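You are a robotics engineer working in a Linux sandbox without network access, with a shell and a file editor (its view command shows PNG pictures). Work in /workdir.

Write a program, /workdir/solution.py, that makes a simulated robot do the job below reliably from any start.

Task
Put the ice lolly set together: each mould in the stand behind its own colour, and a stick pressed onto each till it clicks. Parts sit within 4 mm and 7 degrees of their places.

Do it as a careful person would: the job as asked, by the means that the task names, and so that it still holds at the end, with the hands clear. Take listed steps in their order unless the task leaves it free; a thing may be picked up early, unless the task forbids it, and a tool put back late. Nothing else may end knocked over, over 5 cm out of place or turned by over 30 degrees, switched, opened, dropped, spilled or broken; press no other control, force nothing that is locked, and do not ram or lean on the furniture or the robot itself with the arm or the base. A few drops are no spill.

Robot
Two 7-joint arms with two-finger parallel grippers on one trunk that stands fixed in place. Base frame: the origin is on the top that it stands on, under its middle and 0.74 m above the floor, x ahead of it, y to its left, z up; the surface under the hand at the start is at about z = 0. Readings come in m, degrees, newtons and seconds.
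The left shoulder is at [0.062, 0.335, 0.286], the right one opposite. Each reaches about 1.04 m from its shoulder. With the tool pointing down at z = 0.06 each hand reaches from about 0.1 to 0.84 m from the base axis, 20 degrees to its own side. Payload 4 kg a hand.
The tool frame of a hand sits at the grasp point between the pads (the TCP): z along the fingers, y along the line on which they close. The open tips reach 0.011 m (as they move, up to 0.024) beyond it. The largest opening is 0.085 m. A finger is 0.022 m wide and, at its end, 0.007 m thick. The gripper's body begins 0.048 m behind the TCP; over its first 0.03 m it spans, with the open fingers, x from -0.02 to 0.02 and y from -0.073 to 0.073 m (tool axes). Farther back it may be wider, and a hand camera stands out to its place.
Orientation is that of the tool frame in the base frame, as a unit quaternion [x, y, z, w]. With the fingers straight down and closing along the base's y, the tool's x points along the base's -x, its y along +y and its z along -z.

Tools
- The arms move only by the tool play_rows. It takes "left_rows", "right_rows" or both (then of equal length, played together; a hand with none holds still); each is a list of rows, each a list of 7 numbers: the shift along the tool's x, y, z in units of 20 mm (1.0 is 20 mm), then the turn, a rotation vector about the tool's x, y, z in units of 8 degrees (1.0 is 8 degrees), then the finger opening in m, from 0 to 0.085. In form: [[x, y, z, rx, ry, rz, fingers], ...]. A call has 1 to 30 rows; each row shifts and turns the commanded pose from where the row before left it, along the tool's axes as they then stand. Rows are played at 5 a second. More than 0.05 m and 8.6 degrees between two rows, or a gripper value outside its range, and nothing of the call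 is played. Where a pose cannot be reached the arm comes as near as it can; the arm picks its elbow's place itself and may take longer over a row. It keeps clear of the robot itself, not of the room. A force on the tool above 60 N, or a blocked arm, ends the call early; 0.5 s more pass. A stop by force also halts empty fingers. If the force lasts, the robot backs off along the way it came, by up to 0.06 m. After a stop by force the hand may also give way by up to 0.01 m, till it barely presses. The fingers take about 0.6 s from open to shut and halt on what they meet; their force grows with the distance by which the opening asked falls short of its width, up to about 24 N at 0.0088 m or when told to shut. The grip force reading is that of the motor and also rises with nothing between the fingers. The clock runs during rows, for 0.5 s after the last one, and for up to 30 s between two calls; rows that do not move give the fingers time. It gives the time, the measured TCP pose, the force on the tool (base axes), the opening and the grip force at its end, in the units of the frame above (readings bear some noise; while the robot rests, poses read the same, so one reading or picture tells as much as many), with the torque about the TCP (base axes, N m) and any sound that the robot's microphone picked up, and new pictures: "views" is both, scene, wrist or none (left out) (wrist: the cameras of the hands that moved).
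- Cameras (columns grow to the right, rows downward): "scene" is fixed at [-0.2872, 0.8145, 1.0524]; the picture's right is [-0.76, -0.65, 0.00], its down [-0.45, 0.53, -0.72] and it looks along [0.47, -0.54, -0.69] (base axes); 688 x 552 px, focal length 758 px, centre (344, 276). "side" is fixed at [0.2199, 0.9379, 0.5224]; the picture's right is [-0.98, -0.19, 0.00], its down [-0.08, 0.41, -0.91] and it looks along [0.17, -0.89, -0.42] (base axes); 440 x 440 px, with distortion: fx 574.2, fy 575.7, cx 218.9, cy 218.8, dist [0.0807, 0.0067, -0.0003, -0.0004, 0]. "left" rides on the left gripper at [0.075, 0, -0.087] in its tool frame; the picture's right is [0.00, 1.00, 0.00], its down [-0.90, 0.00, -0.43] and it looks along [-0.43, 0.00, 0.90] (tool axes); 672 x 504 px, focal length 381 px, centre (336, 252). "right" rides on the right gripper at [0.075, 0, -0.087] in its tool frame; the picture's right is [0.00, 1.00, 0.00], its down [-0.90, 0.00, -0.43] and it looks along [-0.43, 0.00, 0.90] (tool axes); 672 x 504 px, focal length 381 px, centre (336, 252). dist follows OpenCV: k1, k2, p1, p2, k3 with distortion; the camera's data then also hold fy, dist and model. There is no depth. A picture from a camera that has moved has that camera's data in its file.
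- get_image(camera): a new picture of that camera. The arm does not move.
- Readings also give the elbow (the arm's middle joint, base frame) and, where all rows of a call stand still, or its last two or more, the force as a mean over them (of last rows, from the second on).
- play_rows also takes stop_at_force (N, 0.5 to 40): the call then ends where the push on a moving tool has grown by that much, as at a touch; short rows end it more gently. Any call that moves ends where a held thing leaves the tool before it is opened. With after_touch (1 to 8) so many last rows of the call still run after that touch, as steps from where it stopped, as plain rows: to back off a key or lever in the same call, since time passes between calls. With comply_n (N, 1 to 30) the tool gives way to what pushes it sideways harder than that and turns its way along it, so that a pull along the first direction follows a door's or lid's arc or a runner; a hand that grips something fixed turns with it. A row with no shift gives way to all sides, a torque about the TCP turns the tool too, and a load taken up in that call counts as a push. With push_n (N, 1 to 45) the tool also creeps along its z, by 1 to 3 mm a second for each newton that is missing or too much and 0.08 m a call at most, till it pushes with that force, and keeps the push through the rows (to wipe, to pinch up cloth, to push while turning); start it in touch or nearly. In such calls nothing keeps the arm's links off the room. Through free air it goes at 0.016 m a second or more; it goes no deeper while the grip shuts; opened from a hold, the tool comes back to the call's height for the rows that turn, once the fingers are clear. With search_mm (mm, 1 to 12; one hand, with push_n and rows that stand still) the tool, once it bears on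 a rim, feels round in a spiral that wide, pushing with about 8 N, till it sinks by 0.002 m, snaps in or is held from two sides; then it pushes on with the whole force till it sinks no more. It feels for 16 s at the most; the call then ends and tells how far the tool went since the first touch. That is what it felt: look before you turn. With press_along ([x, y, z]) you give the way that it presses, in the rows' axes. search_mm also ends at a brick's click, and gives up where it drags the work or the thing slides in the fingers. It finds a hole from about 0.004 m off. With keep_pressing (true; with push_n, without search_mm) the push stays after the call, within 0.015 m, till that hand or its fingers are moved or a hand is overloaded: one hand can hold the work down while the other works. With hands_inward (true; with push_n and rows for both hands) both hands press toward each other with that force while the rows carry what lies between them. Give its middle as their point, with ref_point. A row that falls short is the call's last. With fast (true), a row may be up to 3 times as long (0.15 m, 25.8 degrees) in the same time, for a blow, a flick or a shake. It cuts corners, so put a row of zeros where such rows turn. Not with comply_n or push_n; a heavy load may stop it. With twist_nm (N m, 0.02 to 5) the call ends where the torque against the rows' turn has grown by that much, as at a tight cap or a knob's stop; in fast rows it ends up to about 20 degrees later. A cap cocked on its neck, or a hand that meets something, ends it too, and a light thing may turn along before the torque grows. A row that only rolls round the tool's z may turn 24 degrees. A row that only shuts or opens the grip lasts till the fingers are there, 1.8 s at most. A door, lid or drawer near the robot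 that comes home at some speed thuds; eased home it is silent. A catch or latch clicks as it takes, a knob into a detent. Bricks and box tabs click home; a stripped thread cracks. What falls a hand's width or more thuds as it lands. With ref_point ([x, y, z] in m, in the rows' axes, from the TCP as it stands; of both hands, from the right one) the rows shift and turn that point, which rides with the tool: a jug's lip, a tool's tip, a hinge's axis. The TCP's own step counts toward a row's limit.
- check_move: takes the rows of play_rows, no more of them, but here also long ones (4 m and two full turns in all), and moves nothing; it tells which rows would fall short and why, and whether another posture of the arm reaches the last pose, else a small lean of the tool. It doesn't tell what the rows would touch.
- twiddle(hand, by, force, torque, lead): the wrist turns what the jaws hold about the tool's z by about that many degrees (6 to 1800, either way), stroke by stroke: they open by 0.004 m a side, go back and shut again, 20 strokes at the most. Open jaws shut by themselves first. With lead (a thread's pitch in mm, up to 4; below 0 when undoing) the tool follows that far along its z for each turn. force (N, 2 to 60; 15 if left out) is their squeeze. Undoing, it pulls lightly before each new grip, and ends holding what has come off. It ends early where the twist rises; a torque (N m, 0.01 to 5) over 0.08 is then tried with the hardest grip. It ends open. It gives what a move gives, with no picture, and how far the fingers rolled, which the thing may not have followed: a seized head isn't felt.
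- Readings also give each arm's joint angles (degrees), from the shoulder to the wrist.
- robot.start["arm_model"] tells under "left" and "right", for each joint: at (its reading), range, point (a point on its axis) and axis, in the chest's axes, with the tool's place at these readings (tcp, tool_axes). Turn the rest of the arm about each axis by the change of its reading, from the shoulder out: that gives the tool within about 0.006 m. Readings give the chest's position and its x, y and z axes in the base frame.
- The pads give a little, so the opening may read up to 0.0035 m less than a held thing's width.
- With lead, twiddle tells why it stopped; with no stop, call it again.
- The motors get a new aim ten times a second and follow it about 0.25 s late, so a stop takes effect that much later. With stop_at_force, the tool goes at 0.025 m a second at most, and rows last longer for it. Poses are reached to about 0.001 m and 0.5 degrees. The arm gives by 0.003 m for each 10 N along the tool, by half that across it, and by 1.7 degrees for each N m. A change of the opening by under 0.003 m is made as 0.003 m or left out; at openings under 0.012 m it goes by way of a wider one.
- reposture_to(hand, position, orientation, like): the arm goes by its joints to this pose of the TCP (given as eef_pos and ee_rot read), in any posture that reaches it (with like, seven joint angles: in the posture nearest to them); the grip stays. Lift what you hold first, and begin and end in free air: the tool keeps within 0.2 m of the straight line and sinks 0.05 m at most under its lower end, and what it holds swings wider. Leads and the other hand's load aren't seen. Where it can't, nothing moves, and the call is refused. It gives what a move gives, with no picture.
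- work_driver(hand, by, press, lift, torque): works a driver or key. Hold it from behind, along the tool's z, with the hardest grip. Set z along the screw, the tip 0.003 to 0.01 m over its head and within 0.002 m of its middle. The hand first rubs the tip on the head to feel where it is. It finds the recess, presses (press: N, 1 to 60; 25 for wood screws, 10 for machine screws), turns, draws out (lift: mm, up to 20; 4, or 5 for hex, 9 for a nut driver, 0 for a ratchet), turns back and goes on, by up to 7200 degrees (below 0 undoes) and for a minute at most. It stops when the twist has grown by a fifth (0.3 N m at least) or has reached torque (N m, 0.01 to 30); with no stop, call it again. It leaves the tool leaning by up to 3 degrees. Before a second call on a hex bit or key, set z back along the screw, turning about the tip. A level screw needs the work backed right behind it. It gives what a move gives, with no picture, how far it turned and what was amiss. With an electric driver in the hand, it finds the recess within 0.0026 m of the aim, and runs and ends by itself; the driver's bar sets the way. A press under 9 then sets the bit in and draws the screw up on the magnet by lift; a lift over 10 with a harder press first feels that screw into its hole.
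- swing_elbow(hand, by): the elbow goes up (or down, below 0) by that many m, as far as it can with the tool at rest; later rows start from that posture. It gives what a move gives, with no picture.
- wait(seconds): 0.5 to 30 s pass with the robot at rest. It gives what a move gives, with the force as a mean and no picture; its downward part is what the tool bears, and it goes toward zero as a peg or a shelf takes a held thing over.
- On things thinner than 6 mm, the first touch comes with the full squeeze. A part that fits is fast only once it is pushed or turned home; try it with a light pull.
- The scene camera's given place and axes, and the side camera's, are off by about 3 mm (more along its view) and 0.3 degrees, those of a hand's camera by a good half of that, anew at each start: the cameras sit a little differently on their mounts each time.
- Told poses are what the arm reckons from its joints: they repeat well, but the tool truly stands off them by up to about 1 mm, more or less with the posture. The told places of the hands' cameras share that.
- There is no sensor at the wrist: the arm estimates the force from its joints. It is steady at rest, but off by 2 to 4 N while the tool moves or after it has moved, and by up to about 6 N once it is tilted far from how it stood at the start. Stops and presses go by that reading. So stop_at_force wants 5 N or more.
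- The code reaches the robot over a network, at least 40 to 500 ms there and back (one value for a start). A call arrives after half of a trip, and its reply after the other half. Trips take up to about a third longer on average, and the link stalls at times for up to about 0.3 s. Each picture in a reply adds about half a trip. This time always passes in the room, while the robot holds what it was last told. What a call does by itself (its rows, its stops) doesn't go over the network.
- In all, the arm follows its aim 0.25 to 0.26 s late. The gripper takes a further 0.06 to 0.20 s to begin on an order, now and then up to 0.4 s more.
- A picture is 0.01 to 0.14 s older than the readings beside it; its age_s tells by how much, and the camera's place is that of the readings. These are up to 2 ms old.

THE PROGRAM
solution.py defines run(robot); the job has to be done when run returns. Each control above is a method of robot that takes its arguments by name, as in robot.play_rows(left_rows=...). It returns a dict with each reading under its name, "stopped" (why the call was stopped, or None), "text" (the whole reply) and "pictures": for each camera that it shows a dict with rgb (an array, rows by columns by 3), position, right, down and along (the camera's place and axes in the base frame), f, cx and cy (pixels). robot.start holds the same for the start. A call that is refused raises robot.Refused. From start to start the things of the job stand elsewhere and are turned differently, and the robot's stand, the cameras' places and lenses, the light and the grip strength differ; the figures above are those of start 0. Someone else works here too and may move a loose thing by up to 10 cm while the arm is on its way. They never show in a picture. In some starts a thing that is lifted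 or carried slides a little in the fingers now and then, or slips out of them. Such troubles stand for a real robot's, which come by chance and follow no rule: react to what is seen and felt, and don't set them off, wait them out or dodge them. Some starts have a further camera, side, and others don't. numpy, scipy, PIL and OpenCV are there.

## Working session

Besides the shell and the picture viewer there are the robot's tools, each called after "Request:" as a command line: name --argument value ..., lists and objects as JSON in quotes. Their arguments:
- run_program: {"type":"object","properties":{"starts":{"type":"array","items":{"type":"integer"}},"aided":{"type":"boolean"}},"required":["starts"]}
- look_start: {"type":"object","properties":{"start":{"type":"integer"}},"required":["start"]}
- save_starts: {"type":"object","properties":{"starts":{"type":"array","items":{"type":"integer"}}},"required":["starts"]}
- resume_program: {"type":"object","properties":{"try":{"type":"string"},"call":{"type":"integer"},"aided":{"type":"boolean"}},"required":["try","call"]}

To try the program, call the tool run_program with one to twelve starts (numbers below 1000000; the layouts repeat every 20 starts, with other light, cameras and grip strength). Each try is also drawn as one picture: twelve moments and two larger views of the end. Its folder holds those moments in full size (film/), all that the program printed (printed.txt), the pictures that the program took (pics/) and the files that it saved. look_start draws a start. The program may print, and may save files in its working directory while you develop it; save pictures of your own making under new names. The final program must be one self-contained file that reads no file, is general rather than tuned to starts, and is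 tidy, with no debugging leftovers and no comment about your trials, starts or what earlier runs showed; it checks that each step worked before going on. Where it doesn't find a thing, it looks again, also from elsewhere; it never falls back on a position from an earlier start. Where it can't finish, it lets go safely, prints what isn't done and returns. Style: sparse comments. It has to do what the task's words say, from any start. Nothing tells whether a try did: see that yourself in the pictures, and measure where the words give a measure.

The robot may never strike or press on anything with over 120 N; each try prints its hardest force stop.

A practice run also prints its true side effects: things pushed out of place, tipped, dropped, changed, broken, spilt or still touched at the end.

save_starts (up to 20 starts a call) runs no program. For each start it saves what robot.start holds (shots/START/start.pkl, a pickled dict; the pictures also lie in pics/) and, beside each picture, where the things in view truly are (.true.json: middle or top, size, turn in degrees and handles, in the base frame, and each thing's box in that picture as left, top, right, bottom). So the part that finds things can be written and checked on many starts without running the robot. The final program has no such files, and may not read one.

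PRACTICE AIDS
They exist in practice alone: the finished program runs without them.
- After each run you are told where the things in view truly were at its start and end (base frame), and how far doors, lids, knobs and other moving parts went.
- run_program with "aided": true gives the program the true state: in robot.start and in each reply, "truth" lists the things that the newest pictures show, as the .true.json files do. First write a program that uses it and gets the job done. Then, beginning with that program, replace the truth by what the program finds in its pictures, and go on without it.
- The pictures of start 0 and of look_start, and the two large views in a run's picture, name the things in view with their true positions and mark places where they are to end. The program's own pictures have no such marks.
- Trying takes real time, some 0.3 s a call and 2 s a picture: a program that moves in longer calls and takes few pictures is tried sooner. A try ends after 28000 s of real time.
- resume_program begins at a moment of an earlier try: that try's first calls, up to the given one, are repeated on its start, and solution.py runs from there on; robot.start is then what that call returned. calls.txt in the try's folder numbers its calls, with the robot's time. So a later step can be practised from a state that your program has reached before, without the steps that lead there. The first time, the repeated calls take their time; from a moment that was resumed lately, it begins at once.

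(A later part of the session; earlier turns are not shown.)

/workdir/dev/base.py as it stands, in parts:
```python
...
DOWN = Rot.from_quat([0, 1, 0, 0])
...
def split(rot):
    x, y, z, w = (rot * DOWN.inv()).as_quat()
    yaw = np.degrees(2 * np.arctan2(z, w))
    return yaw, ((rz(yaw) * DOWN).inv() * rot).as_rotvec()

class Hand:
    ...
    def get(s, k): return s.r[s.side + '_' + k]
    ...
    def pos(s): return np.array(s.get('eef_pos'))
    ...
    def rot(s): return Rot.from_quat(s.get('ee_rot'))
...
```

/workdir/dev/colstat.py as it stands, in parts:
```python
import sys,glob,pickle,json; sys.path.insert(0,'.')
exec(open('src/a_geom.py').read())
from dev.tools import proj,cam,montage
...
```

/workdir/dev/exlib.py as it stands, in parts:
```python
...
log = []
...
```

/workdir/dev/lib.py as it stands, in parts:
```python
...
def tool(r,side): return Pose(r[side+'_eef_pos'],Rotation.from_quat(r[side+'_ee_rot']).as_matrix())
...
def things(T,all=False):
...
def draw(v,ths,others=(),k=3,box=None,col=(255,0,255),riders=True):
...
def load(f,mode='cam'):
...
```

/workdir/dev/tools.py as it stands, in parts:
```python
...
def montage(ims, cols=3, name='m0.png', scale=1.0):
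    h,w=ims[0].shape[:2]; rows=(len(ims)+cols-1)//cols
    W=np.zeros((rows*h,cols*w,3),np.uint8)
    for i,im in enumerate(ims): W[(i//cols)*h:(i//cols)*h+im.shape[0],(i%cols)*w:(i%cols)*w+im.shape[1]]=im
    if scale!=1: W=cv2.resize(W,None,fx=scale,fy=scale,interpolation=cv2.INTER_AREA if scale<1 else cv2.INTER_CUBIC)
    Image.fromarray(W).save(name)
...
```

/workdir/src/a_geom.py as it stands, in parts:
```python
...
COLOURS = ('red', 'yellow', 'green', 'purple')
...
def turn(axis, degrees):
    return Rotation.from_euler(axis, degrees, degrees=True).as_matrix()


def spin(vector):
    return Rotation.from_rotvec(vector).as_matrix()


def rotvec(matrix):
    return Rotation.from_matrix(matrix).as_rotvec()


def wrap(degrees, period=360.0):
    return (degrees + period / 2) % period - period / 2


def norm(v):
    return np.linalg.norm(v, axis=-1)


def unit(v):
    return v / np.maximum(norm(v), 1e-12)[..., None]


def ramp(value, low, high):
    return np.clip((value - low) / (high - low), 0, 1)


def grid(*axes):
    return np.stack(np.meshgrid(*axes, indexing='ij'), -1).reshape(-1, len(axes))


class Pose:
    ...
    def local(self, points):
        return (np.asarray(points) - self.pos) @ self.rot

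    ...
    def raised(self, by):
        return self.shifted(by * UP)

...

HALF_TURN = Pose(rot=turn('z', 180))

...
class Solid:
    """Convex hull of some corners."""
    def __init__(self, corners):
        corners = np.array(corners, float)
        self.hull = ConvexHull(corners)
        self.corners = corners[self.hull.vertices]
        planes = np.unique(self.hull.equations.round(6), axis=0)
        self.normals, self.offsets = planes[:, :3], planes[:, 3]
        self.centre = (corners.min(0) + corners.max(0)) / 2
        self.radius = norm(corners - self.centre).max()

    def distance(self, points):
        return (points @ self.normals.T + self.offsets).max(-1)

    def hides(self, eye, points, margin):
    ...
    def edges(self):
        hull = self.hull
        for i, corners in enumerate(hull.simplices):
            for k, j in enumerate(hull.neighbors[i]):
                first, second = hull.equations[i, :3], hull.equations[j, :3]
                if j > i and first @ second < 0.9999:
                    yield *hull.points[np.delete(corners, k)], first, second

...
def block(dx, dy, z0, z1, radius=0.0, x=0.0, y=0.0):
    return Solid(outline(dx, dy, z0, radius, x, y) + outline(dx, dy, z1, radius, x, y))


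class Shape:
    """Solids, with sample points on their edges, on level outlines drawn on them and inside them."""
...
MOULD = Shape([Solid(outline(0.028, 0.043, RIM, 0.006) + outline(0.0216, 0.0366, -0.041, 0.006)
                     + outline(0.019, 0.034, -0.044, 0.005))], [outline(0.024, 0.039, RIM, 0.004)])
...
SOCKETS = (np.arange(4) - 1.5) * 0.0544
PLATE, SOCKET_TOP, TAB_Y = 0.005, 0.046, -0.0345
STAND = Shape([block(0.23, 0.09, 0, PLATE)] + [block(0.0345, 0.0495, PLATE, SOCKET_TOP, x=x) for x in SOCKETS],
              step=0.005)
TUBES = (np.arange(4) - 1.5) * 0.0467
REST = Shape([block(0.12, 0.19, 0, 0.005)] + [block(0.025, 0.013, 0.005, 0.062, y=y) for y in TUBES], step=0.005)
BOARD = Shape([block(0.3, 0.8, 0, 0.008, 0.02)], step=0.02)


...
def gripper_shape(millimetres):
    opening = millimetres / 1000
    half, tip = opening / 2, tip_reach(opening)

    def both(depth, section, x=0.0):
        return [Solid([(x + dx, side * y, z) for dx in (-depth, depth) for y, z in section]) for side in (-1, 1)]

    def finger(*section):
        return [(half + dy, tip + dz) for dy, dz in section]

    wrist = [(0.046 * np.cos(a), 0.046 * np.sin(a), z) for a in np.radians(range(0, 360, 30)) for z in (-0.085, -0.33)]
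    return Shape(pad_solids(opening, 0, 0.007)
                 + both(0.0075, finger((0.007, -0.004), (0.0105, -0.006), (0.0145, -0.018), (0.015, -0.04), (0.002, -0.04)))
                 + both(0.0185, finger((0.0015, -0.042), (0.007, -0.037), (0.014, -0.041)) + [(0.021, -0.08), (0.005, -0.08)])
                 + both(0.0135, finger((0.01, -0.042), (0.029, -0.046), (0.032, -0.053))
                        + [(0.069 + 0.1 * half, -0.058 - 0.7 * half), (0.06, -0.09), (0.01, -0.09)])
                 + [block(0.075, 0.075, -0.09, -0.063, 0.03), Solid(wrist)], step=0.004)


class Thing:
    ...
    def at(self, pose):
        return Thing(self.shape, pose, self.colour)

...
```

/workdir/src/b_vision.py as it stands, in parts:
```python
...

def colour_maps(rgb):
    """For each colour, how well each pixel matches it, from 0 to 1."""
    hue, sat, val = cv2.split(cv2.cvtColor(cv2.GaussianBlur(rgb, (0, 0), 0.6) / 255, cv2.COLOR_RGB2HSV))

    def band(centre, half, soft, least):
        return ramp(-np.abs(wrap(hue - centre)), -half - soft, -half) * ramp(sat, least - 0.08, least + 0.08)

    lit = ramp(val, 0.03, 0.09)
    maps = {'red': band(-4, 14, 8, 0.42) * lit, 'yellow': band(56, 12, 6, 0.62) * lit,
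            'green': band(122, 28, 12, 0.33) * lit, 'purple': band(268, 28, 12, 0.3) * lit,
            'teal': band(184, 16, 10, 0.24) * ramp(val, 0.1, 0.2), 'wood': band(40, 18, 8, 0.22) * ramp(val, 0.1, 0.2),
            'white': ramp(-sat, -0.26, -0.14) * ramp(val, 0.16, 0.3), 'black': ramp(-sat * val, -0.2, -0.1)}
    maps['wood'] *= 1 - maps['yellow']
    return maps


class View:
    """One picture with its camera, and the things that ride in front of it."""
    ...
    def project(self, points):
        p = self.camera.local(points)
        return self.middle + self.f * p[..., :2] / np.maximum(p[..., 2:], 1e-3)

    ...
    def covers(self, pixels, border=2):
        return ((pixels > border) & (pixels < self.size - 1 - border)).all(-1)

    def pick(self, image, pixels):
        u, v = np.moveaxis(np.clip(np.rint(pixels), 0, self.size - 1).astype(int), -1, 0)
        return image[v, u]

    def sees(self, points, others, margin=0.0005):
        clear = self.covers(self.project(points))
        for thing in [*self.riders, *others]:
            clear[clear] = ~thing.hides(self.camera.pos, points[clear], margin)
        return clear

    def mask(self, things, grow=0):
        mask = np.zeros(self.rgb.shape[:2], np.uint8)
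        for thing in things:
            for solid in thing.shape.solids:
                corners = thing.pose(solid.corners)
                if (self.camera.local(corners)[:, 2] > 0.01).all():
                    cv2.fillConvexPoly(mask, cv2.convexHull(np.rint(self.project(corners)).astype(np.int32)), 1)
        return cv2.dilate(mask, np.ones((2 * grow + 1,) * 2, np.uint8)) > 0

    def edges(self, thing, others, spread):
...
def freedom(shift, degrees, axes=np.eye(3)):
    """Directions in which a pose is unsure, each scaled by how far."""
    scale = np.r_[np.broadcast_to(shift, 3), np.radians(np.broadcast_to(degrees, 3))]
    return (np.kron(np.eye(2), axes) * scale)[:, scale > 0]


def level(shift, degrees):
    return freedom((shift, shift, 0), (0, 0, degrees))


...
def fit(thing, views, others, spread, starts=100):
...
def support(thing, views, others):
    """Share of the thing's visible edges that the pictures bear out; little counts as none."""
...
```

View /workdir/m0.png

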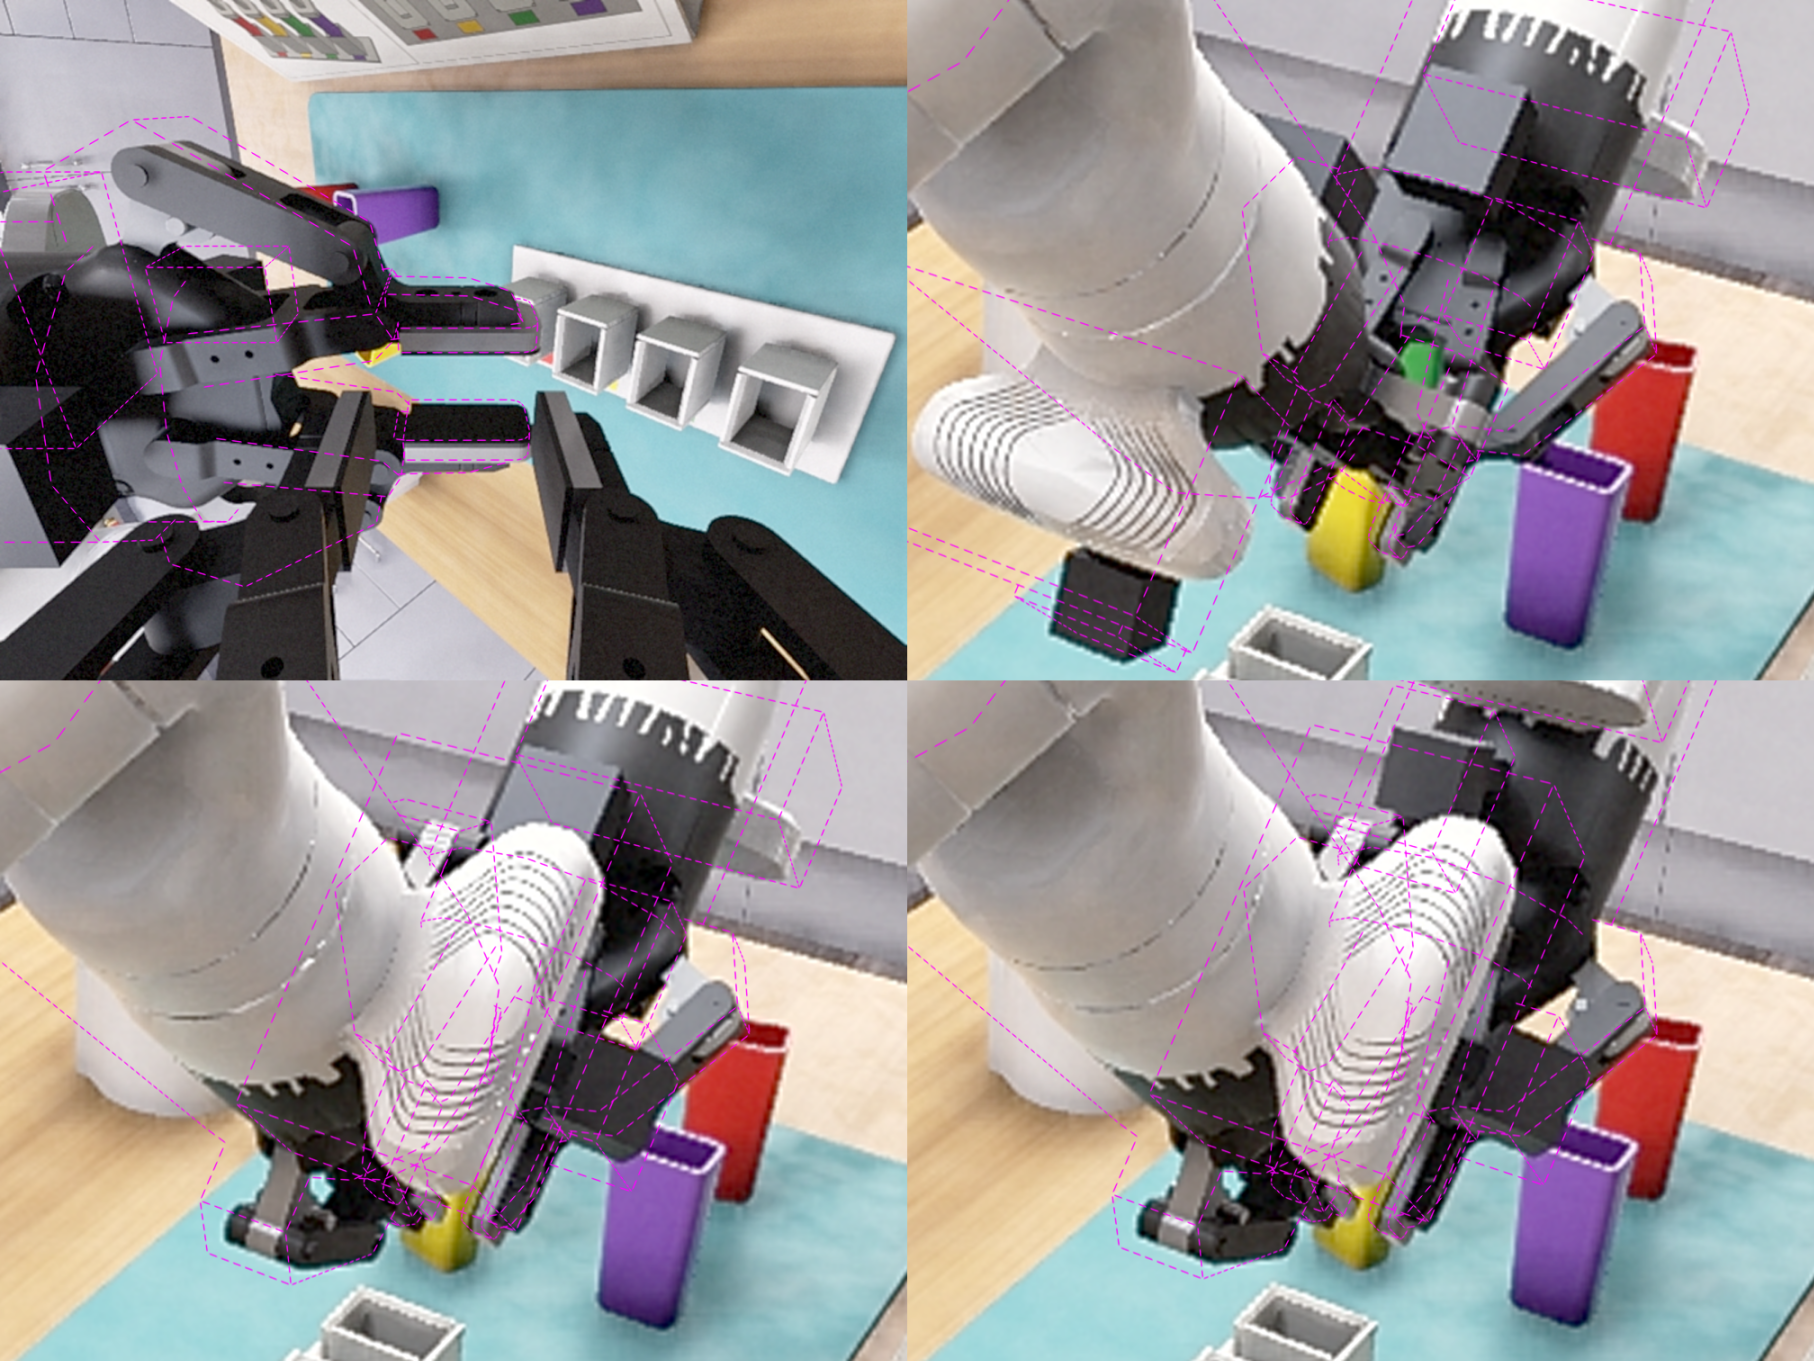

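```bash
cd /workdir
cat > dev/t6.py <<'E'
exec(open('dev/lib.py').read())
def joints(sh,pose):
    z=pose.rot[:,2]; d=pose.pos-0.3095*z-sh; r=norm(d)
    n=unit(np.cross(UP,d)); bend=np.arccos(np.clip((r*r+0.314**2-0.42**2)/(2*r*0.314),-1,1))
    f=spin(n*bend)@d/r; a=unit(np.cross(f,z))
    return r,np.degrees([np.arctan2(np.cross(n,a)@f,n@a),np.arccos(f@z),np.arctan2(a@pose.rot[:,0],-a@pose.rot[:,1])])
E=[]
for f in sorted(glob.glob('runs/00[3-6]*/log.pkl')):
    for n,c,g,r in pickle.load(open(f,'rb')):
        for s,o in (('left',1),('right',-1)):
            rr,j=joints(np.array([.06,.33*o,.286]),tool(r,s)); J=r[s+'_joint angles']
            E.append([rr,J[3],*j,*J[4:]])
E=np.unique(np.round(E,2),axis=0); print(len(E)); print(E[::14].round(2))
print(np.percentile(np.abs(wrap(np.abs(E[:,2:5])-np.abs(E[:,5:8]))),[50,90,99],axis=0))
for s in (0,1,2,3,5,6):
    for v in load(f'runs/005_start{s}/log.pkl','tcp'):
        if not v.name.startswith(('over_','mouth_')): continue
        st=v.name.startswith('over_s'); col='white' if st else v.name.split('_')[1]
        T=[t for t in v.truth if ('lolly stick' if st else col) in t['name']]
        t=min(T,key=lambda t:norm(np.array(t['centre'])-v.tool.pos))
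        true=v.tool.local(t['centre'])
        R=turn('z',v.tool.yaw if 0 else Pose(rot=v.tool.rot@DOWN).yaw+90)
        th=Thing(STICK if st else MOULD,Pose(v.tool.pos-[0,0,0.039 if st else 0.041],R),col)
        r=fit(th,[v],[],freedom((.008,.001,.008),(1,8,1),v.tool.rot))
        r2=fit(th,[v],[],freedom((.008,.001,.008),(0,0,0),v.tool.rot))
        print(s,v.name[:9].ljust(9),(true*1e3).round(0),t['tilt'],'err',((v.tool.local(r.pose.pos)-true)*1e3).round(1),np.degrees(rotvec(r.pose.rot@R.T)@v.tool.rot).round(1),round(support(r,[v],[]),2),((v.tool.local(r2.pose.pos)-true)*1e3).round(1))
E
python dev/t6.py | cut -c1-130 | awk 'NR<24 || NR%2==0'
```

```text
332
[[   0.23  145.    -77.75   70.2  -164.99   21.3     5.6    52.3 ]
 [   0.24  145.     -0.38   33.99   -7.5   -17.7    36.9    35.5 ]
 [   0.29  136.5   -22.38   45.58   35.43  -28.6    48.8   -26.1 ]
 [   0.31  132.4    -0.98   45.2     4.66   -1.5    45.1    -3.8 ]
 [   0.33  128.8     0.24   37.59   -5.49    7.4    37.7    -2.3 ]
 [   0.35  124.6    -0.24   41.45   75.07   15.4    42.9    58.6 ]
 [   0.37  121.4     0.06   39.99   20.11    5.3    40.1   -25.5 ]
 [   0.38  120.7    -0.25   40.68  -14.15  -10.8    41.3    25.6 ]
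 [   0.4   114.9    -0.1    54.03   50.18    4.5    54.    -55.  ]
 [   0.42  111.8    10.88   65.16  -36.06    5.8    64.2    42.8 ]
 [   0.45  105.5    -0.09   44.6   -57.31  -44.     60.1   -13.2 ]
 [   0.46  102.4    -0.04   79.76  -18.35   -6.4    80.2    29.4 ]
 [   0.46  102.4     0.07   79.73  -18.1    -6.4    80.2    29.3 ]
 [   0.47  100.4    -0.25   79.83    9.48    0.2    79.7    10.  ]
 [   0.47  101.4    -0.21   79.62    8.95    0.5    79.6     8.9 ]
 [   0.47  103.2     0.3    63.32  -36.92   -5.4    63.4   -31.1 ]
 [   0.48   98.9     0.     58.01  -57.13  -35.5    69.7   -20.  ]
 [   0.48  100.3    -0.06   80.05    9.16    0.1    79.9     9.6 ]
 [   0.48  100.7    -0.2    80.09  -16.73    0.     80.     17.4 ]
 [   0.49   97.     10.97   63.21  -35.98   37.     73.6    10.8 ]
 [   0.5    95.9    -0.18   80.15   10.41    1.8    80.    -12.4 ]
 [   0.52   90.5    -0.02   67.25   83.      6.2    67.5    77.3 ]
 [   0.55   82.5     6.14   87.79  141.51   18.6    90.5  -154.7 ]
[[  5.41     0.31     5.9   ]
 [ 56.5466  64.6    112.6469]]
0 mouth_red [-0. -0. 41.] 0 err [ 0.1  0.5 -0.4] [-0.1  0.4  0.2] 0.6 [-0.2  0.4 -0.3]
0 mouth_yel [14. -1. 39.] 0 err [-0.7  0.7 -0.2] [-0.5 -0.1 -0.3] 0.57 [-0.7  0.5 -0.1]
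0 mouth_gre [11. -1. 39.] 0 err [-0.9  0.5  0.5] [ 0.8 -0.3  0.1] 0.56 [-0.6  0.9  0.3]
0 mouth_pur [ 0. -0. 40.] 0 err [-0.2  0.3  0.2] [-0.3  0.5  0.1] 0.58 [-0.7  0.1  0.4]
0 over_s1   [ 0.  0. 39.] 0 err [-0.1 -0.2 -2.6] [-0.7 -3.5 -0.3] 0.46 [ 0.3 -0.4 -1.1]
0 over_s3   [-0.  0. 38.] 1 err [-0.2  0.3 -4.1] [ -1.2 -15.1  -0.6] 0.38 [-0.2 -0.1 -0.1]
1 mouth_red [ 0.  1. 36.] 0 err [ 1.2 -0.6 -0.7] [ 0.1  0.4 -0.1] 0.57 [ 0.9 -0.5 -0.5]
1 mouth_yel [ 4.  0. 40.] 0 err [ 1.6 -0.5 -0.9] [0.4 0.9 0.1] 0.55 [ 1.2 -0.3 -0.7]
1 mouth_pur [-0.  0. 41.] 0 err [ 0.9 -0.1 -1.1] [-0.1  0.3 -0.2] 0.58 [ 0.7 -0.2 -1. ]
1 over_s1   [ 1.  0. 39.] 0 err [ 0.1 -0.3 -0.9] [-0.3  1.   0.1] 0.44 [ 0.6 -0.3 -0.8]
2 over_red  [-0. -0. 37.] 0 err [ 1.1  0.2 -0.6] [0.2 0.7 0.6] 0.52 [ 0.2  0.4 -0.1]
2 over_yell [-18.   1.  32.] 1 err [ 0.1 -0.6  0.5] [0.  1.7 0.1] 0.61 [-1.3 -0.5  0.3]
2 over_gree [11.  0. 40.] 0 err [-0.7 -0.1  0.9] [-0.2  0.8  0.1] 0.51 [-1.4 -0.1  1.1]
2 over_s0   [ 0. -0. 38.] 0 err [ 0.5  0.1 -1. ] [-0.1 -0.3 -0.1] 0.47 [ 0.5  0.1 -0.7]
2 over_s2   [ 4. -1. 39.] 0 err [ 0.1  0.8 -1.5] [-0.1 -2.1  0. ] 0.49 [ 0.4  0.7 -0.8]
3 mouth_red [-0. -0. 35.] 0 err [ 1.   0.3 -0.5] [-0.2  0.6 -0.2] 0.59 [ 0.9  0.2 -0.6]
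3 mouth_yel [ 0.  1. 35.] 0 err [ 0.9 -0.7 -1. ] [ 0.1  0.2 -0.1] 0.5 [ 0.7 -0.7 -0.9]
3 mouth_gre [ 7. -0. 40.] 0 err [ 1.3  0.  -0.6] [ 0.2  0.6 -0.7] 0.59 [0.2 0.2 0.3]
3 mouth_pur [-0.  0. 41.] 0 err [ 0.8 -0.5 -0.4] [-0.   0.7 -0.7] 0.55 [ 0.3 -0.6 -0.2]
3 over_s2   [-3.  0. 39.] 0 err [ 1.8  0.1 -2.3] [-0.4 -3.9 -0.2] 0.47 [ 2.5 -0.  -0.5]
5 over_red  [ 1.  1. 41.] 0 err [ 0.8 -0.4 -0.3] [-0.4  0.5  0. ] 0.63 [ 0.2 -0.7  0. ]
5 over_yell [11.  0. 40.] 1 err [ 0.4  0.3 -1. ] [-0.7 -0.   0.5] 0.58 [ 0.5 -0.1 -1.1]
5 over_gree [10. -0. 40.] 1 err [ 0.6  0.3 -0.5] [ 0.3  0.4 -0.2] 0.65 [ 0.2  0.5 -0.3]
5 over_purp [ 0.  0. 42.] 0 err [ 1.1  0.1 -1.3] [-0.2  0.3  0.2] 0.62 [ 0.9 -0.  -1.2]
5 over_s0   [-0. -0. 39.] 0 err [ 0.2  0.1 -1.4] [ 0.1  0.  -0. ] 0.42 [ 0.2  0.1 -1.4]
5 over_s2   [-0. -1. 39.] 0 err [ 1.2  0.7 -1.8] [-0.8 -1.1 -0.2] 0.47 [ 1.2  0.5 -0.9]
6 over_red  [-1. -0. 41.] 0 err [0.5 0.6 0.1] [-0.5  0.3 -0. ] 0.56 [ 0.7  0.1 -0.3]
6 over_yell [ 3.  0. 40.] 0 err [ 1.6  0.3 -0.5] [-0.6  0.2 -0.5] 0.47 [ 1.6 -0.1 -0.6]
6 over_gree [10.  0. 39.] 0 err [0.7 0.3 0.3] [-0.3 -0.1  0.2] 0.54 [0.7 0.1 0.3]
6 over_purp [-0.  1. 42.] 1 err [ 0.7 -0.4 -0.7] [-0.9  0.4 -0.6] 0.57 [-0.  -1.  -0.1]
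6 over_s0   [-1. -0. 39.] 0 err [ 0.4  0.4 -1.8] [-1.1 -0.8 -0.3] 0.49 [ 0.4  0.2 -1.2]
6 over_s2   [-2.  0. 39.] 0 err [ 1.3  0.1 -1.6] [-0.9 -0.8 -0.3] 0.45 [ 1.1 -0.1 -0.9]
```

```bash
cd /workdir && python - <<'E'
import re
s=open('src/a_geom.py').read()
s=s.replace("""        self.radius = norm(corners - self.centre).max()

    def distance(self, points):
        return (points @""","""        self.radius = norm(corners - self.centre).max()
        self.wire = np.vstack([np.linspace(a, b, 8) for a, b, _, _ in self.edges()])

    def distance(self, points):
        return (points @""")
s=s.replace("""REST = Shape([block(0.12, 0.19, 0, 0.005)] + [block(0.025, 0.013, 0.005, 0.062, y=y) for y in TUBES], step=0.005)
BOARD = Shape([block(0.3, 0.8, 0, 0.008, 0.02)], step=0.02)
""","""REST = Shape([block(0.12, 0.19, 0, 0.005)] + [block(0.027, 0.015, 0.005, 0.062, y=y) for y in TUBES], step=0.005)
BOARD_TOP = 0.008
BOARD = Shape([block(0.3, 0.8, 0, BOARD_TOP, 0.02)], step=0.02)
POST = Shape([block(0.11, 0.11, 0, 0.28, 0.05)], step=0.03)
BALL = Shape([block(0.024, 0.024, -0.012, 0.012, 0.01)])
HOUSING = Shape([block(0.042, 0.036, -0.128, -0.08, x=0.087), block(0.042, 0.036, -0.125, -0.075, x=-0.06),
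                 block(0.055, 0.095, -0.185, -0.145, x=0.06), block(0.094, 0.094, -0.35, -0.09, 0.046)], step=0.008)
""")
s=s.replace("""    wrist = [(0.046 * np.cos(a), 0.046 * np.sin(a), z) for a in np.radians(range(0, 360, 30)) for z in (-0.085, -0.33)]
""","").replace("""[block(0.075, 0.075, -0.09, -0.063, 0.03), Solid(wrist)], step=0.004)""","""[block(0.075, 0.075, -0.09, -0.063, 0.03)], step=0.004)""")
open('src/a_geom.py','w').write(s)
s=open('src/b_vision.py').read()
s=s.replace("""                corners = thing.pose(solid.corners)
                if (self.camera.local(corners)[:, 2] > 0.01).all():
                    cv2.fillConvexPoly(mask, cv2.convexHull(np.rint(self.project(corners)).astype(np.int32)), 1)
        return cv2.dilate(mask, np.ones((2 * grow + 1,) * 2, np.uint8)) > 0
""","""                wire = thing.pose(solid.wire)
                wire = wire[self.camera.local(wire)[:, 2] > 0.01]
                if len(wire):
                    cv2.fillConvexPoly(mask, cv2.convexHull(np.rint(self.project(wire)).astype(np.int32)), 1)
        return cv2.dilate(mask, np.ones((2 * grow + 1,) * 2, np.uint8)) > 0

    def clues(self, colour, others):
        \"\"\"For each pixel, how much it speaks for or against a further thing of this colour.\"\"\"
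        match, ground = self.maps[colour], np.maximum(self.maps['teal'], self.maps['wood'])
        explained = self.mask([t for t in others if t.colour in (colour, 'print')], 3)
        if colour == 'wood':
            explained |= ~self.mask([t for t in others if t.shape is BOARD])
        covered = self.mask([t for t in others if t.shape is not BOARD and t.colour != 'print'], 1)
        against = (1 - match) * np.where(covered, 0.3 * ground, 0.4 + 1.2 * ground)
        clues = cv2.GaussianBlur(np.float32(match * np.where(explained, 0.15, 1) - against), (0, 0), 1.5)
        clues[self.mask(self.riders, 2)] = clues[[0, -1]] = clues[:, [0, -1]] = 0
        return clues
""")
s+='''

def fill(thing, views, others):
    """Share of the thing's visible inside that has its colour, and how much of it is in sight."""
    core = thing.pose(thing.shape.core)
    seen = np.concatenate([view.pick(view.maps[thing.colour], view.project(core[view.sees(core, others)]))
                           for view in views])
    return seen.sum() / (len(seen) + 1), len(seen) / len(core)


def trust(thing, views, others):
    return support(thing, views, others) * ramp(fill(thing, views, others)[0], 0.2, 0.6)


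def scan(shape, clues, rots, centre, reach, step):
    """For each rotation, the pose near the centre that covers the most clues; best first."""
    core = shape.core[::len(shape.core) // 120 + 1]
    cells = np.rint(np.einsum('rij,pj->rpi', rots, core) / step).astype(int)
    steps = np.ceil(np.broadcast_to(reach, 3) / step).astype(int)
    low, high = cells.min((0, 1)) - steps, cells.max((0, 1)) + steps + 1
    points = centre + step * grid(*map(np.arange, low, high))
    field = np.where(points[:, 2] < -step, -5, sum(view.pick(image, view.project(points)) for view, image in clues))
    strides = np.cumprod([1, *(high - low)[:0:-1]])[::-1]
    moves = grid(*(np.arange(-n, n + 1) for n in steps))
    found = []
    for rot, cell in zip(rots, cells):
        scores = field[((cell - low) @ strides)[:, None] + moves @ strides].mean(0)
        found.append((scores.max(), Pose(centre + step * moves[scores.argmax()], rot)))
    return [pose for score, pose in sorted(found, key=lambda entry: -entry[0]) if score > 0]


def distinct(poses, count):
    kept = []
    for pose in poses:
        if len(kept) < count and not any(alike(pose, other, 0.015, 25) for other in kept):
            kept.append(pose)
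    return kept


def alike(first, second, metres, degrees):
    """Whether two poses agree; all things here look the same after half a turn."""
    cosine = max(np.trace(first.rot.T @ second.rot @ flip.rot) for flip in FLIPS) / 2 - 0.5
    return norm(first.pos - second.pos) < metres and cosine > np.cos(np.radians(degrees))


def best_fit(shape, colour, poses, views, others, spread):
    fits = [fit(Thing(shape, pose, colour), views, others, spread) for pose in poses]
    return max([(trust(thing, views, others), thing) for thing in fits], key=lambda entry: entry[0], default=(0, None))


def find_upright(shape, colour, z, views, others):
    clues = [(view, view.clues(colour, others)) for view in views]
    rots = [turn('z', yaw) for yaw in range(0, 180, 6 if shape.radius > 0.1 else 15)]
    poses = scan(shape, clues, rots, np.r_[AREA_MIDDLE, z], np.r_[AREA_REACH, 0], 0.005)
    return best_fit(shape, colour, distinct(poses, 4), views, others, level(0.008, 12))


ANY_WAY_UP = [turn('ZYZ', (heading, tilt, roll)) for tilt in range(0, 181, 18) for roll in range(0, 180, 30)
              for heading in np.linspace(0, 360, max(1, round(20 * np.sin(np.radians(tilt)))), endpoint=False)]


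def find_fallen(shape, colour, views, others):
    clues = [(view, view.clues(colour, others)) for view in views]
    spots = scan(BALL, clues, [np.eye(3)], np.r_[AREA_MIDDLE, 0.07], np.r_[AREA_REACH, 0.06], 0.008)
    poses = [pose for spot in spots for pose in scan(shape, clues, ANY_WAY_UP, spot.pos, 0.028, 0.004)]
    return best_fit(shape, colour, distinct(poses, 14), views, others, freedom(0.006, 14))


def patch(views, colour, z, beyond=-np.inf):
    """Points of the largest patch of a colour on a level plane."""
    xs, ys = np.arange(0, 0.7, 0.004), np.arange(-0.7, 0.8, 0.004)
    points = grid(xs, ys, [z])
    match = np.max([view.pick(view.maps[colour], pixels) * view.covers(pixels)
                    for view in views for pixels in [view.project(points)]], axis=0)
    mask = np.uint8((match > 0.5) & (points[:, 0] > beyond)).reshape(len(xs), -1)
    labels = cv2.connectedComponents(cv2.morphologyEx(mask, cv2.MORPH_OPEN, np.ones((2, 2), np.uint8)))[1].ravel()
    return points[labels == np.bincount(labels, labels > 0).argmax(), :2] if labels.any() else points[:0, :2]


def find_board(views):
    points = patch(views, 'teal', BOARD_TOP)
    if len(points) < 8000:
        return None
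    middle, _, angle = cv2.minAreaRect(np.float32(points))
    board = Thing(BOARD, Pose((*middle, 0), turn('z', wrap(angle, 90))), 'teal')
    return fit(board, views, [], level(0.015, 2))


def find_leaflet(views, board):
    """The wedge that the leaflet fills; unseen, it is taken to stand all along the board's far edge."""
    edge = board.pose.pos[0] + 0.15
    points = patch(views, 'white', 0, edge - 0.01)
    foot = points[points[:, 0] < points[:, 0].min(initial=1) + 0.025]
    if len(foot) < 60:
        foot = np.array([(edge, -0.6), (edge, 0.7)])
    x, (low, high) = foot[:, 0].min(), np.percentile(foot[:, 1], (0, 100))
    wedge = [(dx, y, z) for y in (min(low, high - 0.42), max(high, low + 0.42))
             for dx, z in ((0, 0), (0.14, 0.27), (0.21, 0))]
    return Thing(Shape([Solid(wedge)], step=0.03), Pose((x, 0, 0)), 'print')


def read_tabs(stand, views, others):
    """The stand turned so that its tabs are in front, and their colours in order; None if in doubt."""
    readings = []
    for flip in FLIPS:
        pose, votes = stand.pose @ flip, np.zeros((4, 4))
        for k, x in enumerate(SOCKETS):
            points = pose(grid(x + np.linspace(-0.008, 0.008, 7), TAB_Y + np.linspace(-0.004, 0.004, 5), [PLATE + 0.001]))
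            for view in views:
                pixels = view.project(points[view.sees(points, [stand, *others], 0.0003)])
                votes[k] += [view.pick(view.tints[colour], pixels).sum() / len(points) for colour in COLOURS]
        readings += [(np.sqrt(votes[range(4), order]).sum(), flip, order) for order in itertools.permutations(range(4))]
    (best, flip, order), (second, _, _) = sorted(readings, key=lambda entry: -entry[0])[:2]
    if best < 2.5 or best - second < 0.8:
        return None
    return stand.at(stand.pose @ flip), [COLOURS[i] for i in order]
'''
s=s.replace("""    maps['wood'] *= 1 - maps['yellow']
    return maps
""","""    maps['wood'] *= 1 - maps['yellow']
    for colour, hue_range in HUES.items():
        maps['pale ' + colour] = band(*hue_range, 0.2) * lit
    return maps
""").replace("""    maps = {'red': band(-4, 14, 8, 0.42) * lit, 'yellow': band(56, 12, 6, 0.62) * lit,
            'green': band(122, 28, 12, 0.33) * lit, 'purple': band(268, 28, 12, 0.3) * lit,
            'teal'""","""    maps = {'red': band(*HUES['red'], 0.42) * lit, 'yellow': band(*HUES['yellow'], 0.62) * lit,
            'green': band(*HUES['green'], 0.33) * lit, 'purple': band(*HUES['purple'], 0.3) * lit,
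            'teal'""").replace("view.tints[colour]","view.maps['pale ' + colour]").replace("""def colour_maps(rgb):""","""HUES = {'red': (-4, 14, 8), 'yellow': (56, 12, 6), 'green': (122, 28, 12), 'purple': (268, 28, 12)}
AREA_MIDDLE, AREA_REACH = np.array([0.35, 0.04]), np.array([0.27, 0.62])


def colour_maps(rgb):""")
open('src/b_vision.py','w').write(s)
s=open('src/a_geom.py').read()
s=s.replace("HALF_TURN = Pose(rot=turn('z', 180))","FLIPS = (Pose(), Pose(rot=turn('z', 180)))")
open('src/a_geom.py','w').write(s)
E
cat > dev/t7.py <<'E'
exec(open('dev/lib.py').read())
def err(t,T):
    c=[x for x in T if x.shape is t.shape and x.colour==t.colour]; x=min(c,key=lambda x:norm(x.pose.pos-t.pose.pos))
    return ((t.pose.pos-x.pose.pos)[:2]*1e3).round(1), round(wrap(t.pose.yaw-x.pose.yaw,180),1)
for s in (0,1,2,3,5,6):
    V=[v for v in load(f'runs/005_start{s}/log.pkl','tcp') if v.name=='survey'][:2]
    T=things(V[0].truth)+things(V[1].truth); t0=time.time()
    b=find_board(V); lf=find_leaflet(V,b); tt={t['name']:t for t in V[0].truth+V[1].truth}
    print(s,'board',b.pose.pos[:2],round(b.pose.yaw,1),tt['teal prep board']['centre'],tt['teal prep board']['yaw'],'leaf',lf.pose.pos[0],lf.shape.corners[:,1].min(),lf.shape.corners[:,1].max(),tt.get('lolly set leaflet',{}).get('centre'))
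    O=[b,lf]+[Thing(POST,Pose((.06,y,0)),'white') for y in (.33,-.33)]
    for sh,c,z in [(STAND,'white',.008),(REST,'wood',.008)]+[(MOULD,c,.052) for c in COLOURS]:
        t1=time.time(); q,t=find_upright(sh,c,z,V,O); print('  ',c,round(q,2),np.round(fill(t,V,O),2),*err(t,T),round(time.time()-t1,1)); O.append(t)
    r=read_tabs(O[4],V,O[6:]); print('  ',r and (r[0].pose.yaw,r[1]),tt['lolly stand']['yaw'],time.time()-t0)
E
python dev/t7.py
```

```text
0 board [0.3389 0.1004] 0.2 [0.34, 0.1, 0.004] -90.0 leaf 0.504 0.06400000000000072 0.5080000000000011 [0.601, 0.285, 0.133]
   white 0.5 [0.79 1.38] [-1.6  0.2] -0.2 0.6
   wood 0.12 [0.59 1.03] [  8.4 -11.3] -10.6 0.6
   red 0.48 [0.96 1.  ] [-1.  -0.2] -0.1 0.3
   yellow 0.38 [0.67 1.  ] [-1.1  0.5] 0.3 0.5
   green 0.43 [0.89 1.  ] [ 0.3 -2. ] -0.6 0.2
   purple 0.2 [0.36 1.  ] [-1.2 -0.2] -0.5 0.2
   (np.float64(52.80406093953983), ['red', 'yellow', 'green', 'purple']) 53.0 2.5749213695526123
1 board [0.3155 0.0051] -0.0 [0.315, 0.005, 0.004] -90.0 leaf 0.504 -0.015999999999999348 0.43200000000000105 [0.593, 0.208, 0.133]
   white 0.6 [0.8  1.89] [0.4 0.3] 0.3 0.5
   wood 0.21 [0.49 1.  ] [ 8.7 -0.2] -0.2 0.5
   red 0.6 [0.77 1.  ] [0.5 0.4] 0.6 0.2
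   yellow 0.45 [0.56 1.  ] [0.2 0.4] 0.2 0.2
   green 0.47 [0.82 1.  ] [0.6 0.2] -0.9 0.2
   purple 0.62 [0.8 1. ] [0.4 0.3] -0.2 0.2
   (np.float64(-81.66661668055028), ['red', 'yellow', 'green', 'purple']) -82.0 1.8861422538757324
2 board [0.2905 0.0492] -0.2 [0.29, 0.05, 0.004] -90.0 leaf 0.444 0.020000000000000684 0.4840000000000011 [0.538, 0.25, 0.133]
   white 0.46 [0.86 1.69] [-0.1  1.2] 0.3 0.4
   wood 0.14 [0.44 1.  ] [ 9.1 -1.6] -0.1 0.5
   red 0.38 [0.7 1. ] [0.7 0.1] -1.1 0.2
   yellow 0.34 [0.65 1.  ] [-0.6  0.8] -6.1 0.2
   green 0.42 [0.9 1. ] [2.3 0. ] -5.8 0.2
   purple 0.34 [0.6 1. ] [0.8 0.6] -0.5 0.2
   (np.float64(17.336489149858224), ['red', 'yellow', 'green', 'purple']) 17.0 1.8549141883850098
3 board [0.3349 0.0008] -0.4 [0.333, 0.0, 0.004] -91.0 leaf 0.504 -0.015999999999999348 0.42800000000000105 [0.595, 0.205, 0.133]
   white 0.59 [0.86 1.82] [1.9 0.9] 0.0 0.4
   wood 0.09 [1.   1.65] [-234.6  394.7] 1.0 0.6
   red 0.44 [0.55 1.  ] [1.  0.5] 0.2 0.3
   yellow 0.49 [0.63 1.  ] [0.6 0.4] 0.8 0.3
   green 0.41 [0.81 1.  ] [1.3 0.1] -0.3 0.3
   purple 0.63 [0.84 1.  ] [1.4 0.4] 0.6 0.2
   (np.float64(108.02665640274351), ['red', 'yellow', 'green', 'purple']) 108.0 2.1620638370513916
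5 board [0.2898 0.1009] -0.1 [0.29, 0.1, 0.004] -90.0 leaf 0.464 0.04800000000000071 0.5160000000000011 [0.554, 0.278, 0.133]
   white 0.09 [0.98 0.94] [ -73.5 -709.6] 13.8 0.6
   wood 0.25 [0.45 1.16] [-0.7  1. ] -0.2 0.7
   red 0.52 [0.83 1.  ] [0.9 0.4] -0.5 0.3
   yellow 0.34 [0.49 1.  ] [0.4 0.6] -0.1 0.4
   green 0.53 [0.81 1.  ] [0.8 0.3] -0.7 0.4
   purple 0.16 [0.35 1.  ] [-1.5  0.4] -0.6 0.2
   None 2.0 2.66609263420105
6 board [ 0.3195 -0.0003] 2.3 [0.319, 0.0, 0.004] -88.0 leaf 0.5 -0.08399999999999941 0.34000000000000097 [0.595, 0.123, 0.133]
   white 0.55 [0.78 1.99] [ 0.9 -0.5] 0.4 0.6
   wood 0.09 [0.99 1.56] [-255.7  406.7] -0.3 0.7
   red 0.48 [0.69 1.  ] [ 0.5 -0.3] 1.1 0.4
   yellow 0.43 [0.62 1.  ] [-1.3 -1. ] -0.0 0.3
   green 0.36 [0.89 1.  ] [-2.6 -1. ] -1.5 0.4
   purple 0.51 [0.78 1.  ] [ 0.4 -0.7] 0.8 0.5
   (np.float64(-4.565618748857305), ['red', 'yellow', 'green', 'purple']) -5.0 3.002223014831543
```

```bash
cd /workdir && cat > dev/t8.py <<'E'
exec(open('dev/lib.py').read())
ims=[]
for s,name in ((0,'survey'),(3,'survey2'),(6,'hover_s2'),(5,'hover_s3')):
    v=[v for v in load(f'runs/005_start{s}/log.pkl','tcp') if v.name==name and v.side=='right'][0]
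    T=things(v.truth); r=[t for t in T if t.shape is REST][0]
    u=v.project(r.pose.raised(.04).pos); k=3 if name.startswith('s') else 1.5; h=360/k
    u=np.clip(u,h,v.size-h)
    ims.append(draw(v,[r],[t for t in T if t is not r],k=k,box=(u[0]-h,u[1]-h,u[0]+h,u[1]+h))[:718,:718])
for s in (0,5):
    v=[v for v in load(f'runs/005_start{s}/log.pkl','tcp') if v.name=='survey'][0]
    im=cv2.resize(v.rgb[100:340,130:370].astype(np.uint8),(718,718),interpolation=cv2.INTER_CUBIC); ims.append(im)
    t=[t for t in things(v.truth) if t.colour=='purple'][0]; u=np.rint(v.project(t.pose.raised(.044).pos)).astype(int)
    print(v.rgb[u[1]-12:u[1]+13:4,u[0]])
montage(ims,3,scale=0.85)
E
python dev/t8.py
```

```text
[[65. 55. 68.]
 [35. 26. 43.]
 [13.  4. 24.]
 [ 7.  2. 19.]
 [ 2.  0.  9.]
 [ 4.  1. 13.]
 [ 7.  4. 19.]]
[[ 2.  0.  9.]
 [ 2.  2.  7.]
 [ 3.  2. 10.]
 [ 2.  2.  9.]
 [ 2.  0. 10.]
 [ 3.  1. 16.]
 [ 5.  0. 19.]]
```

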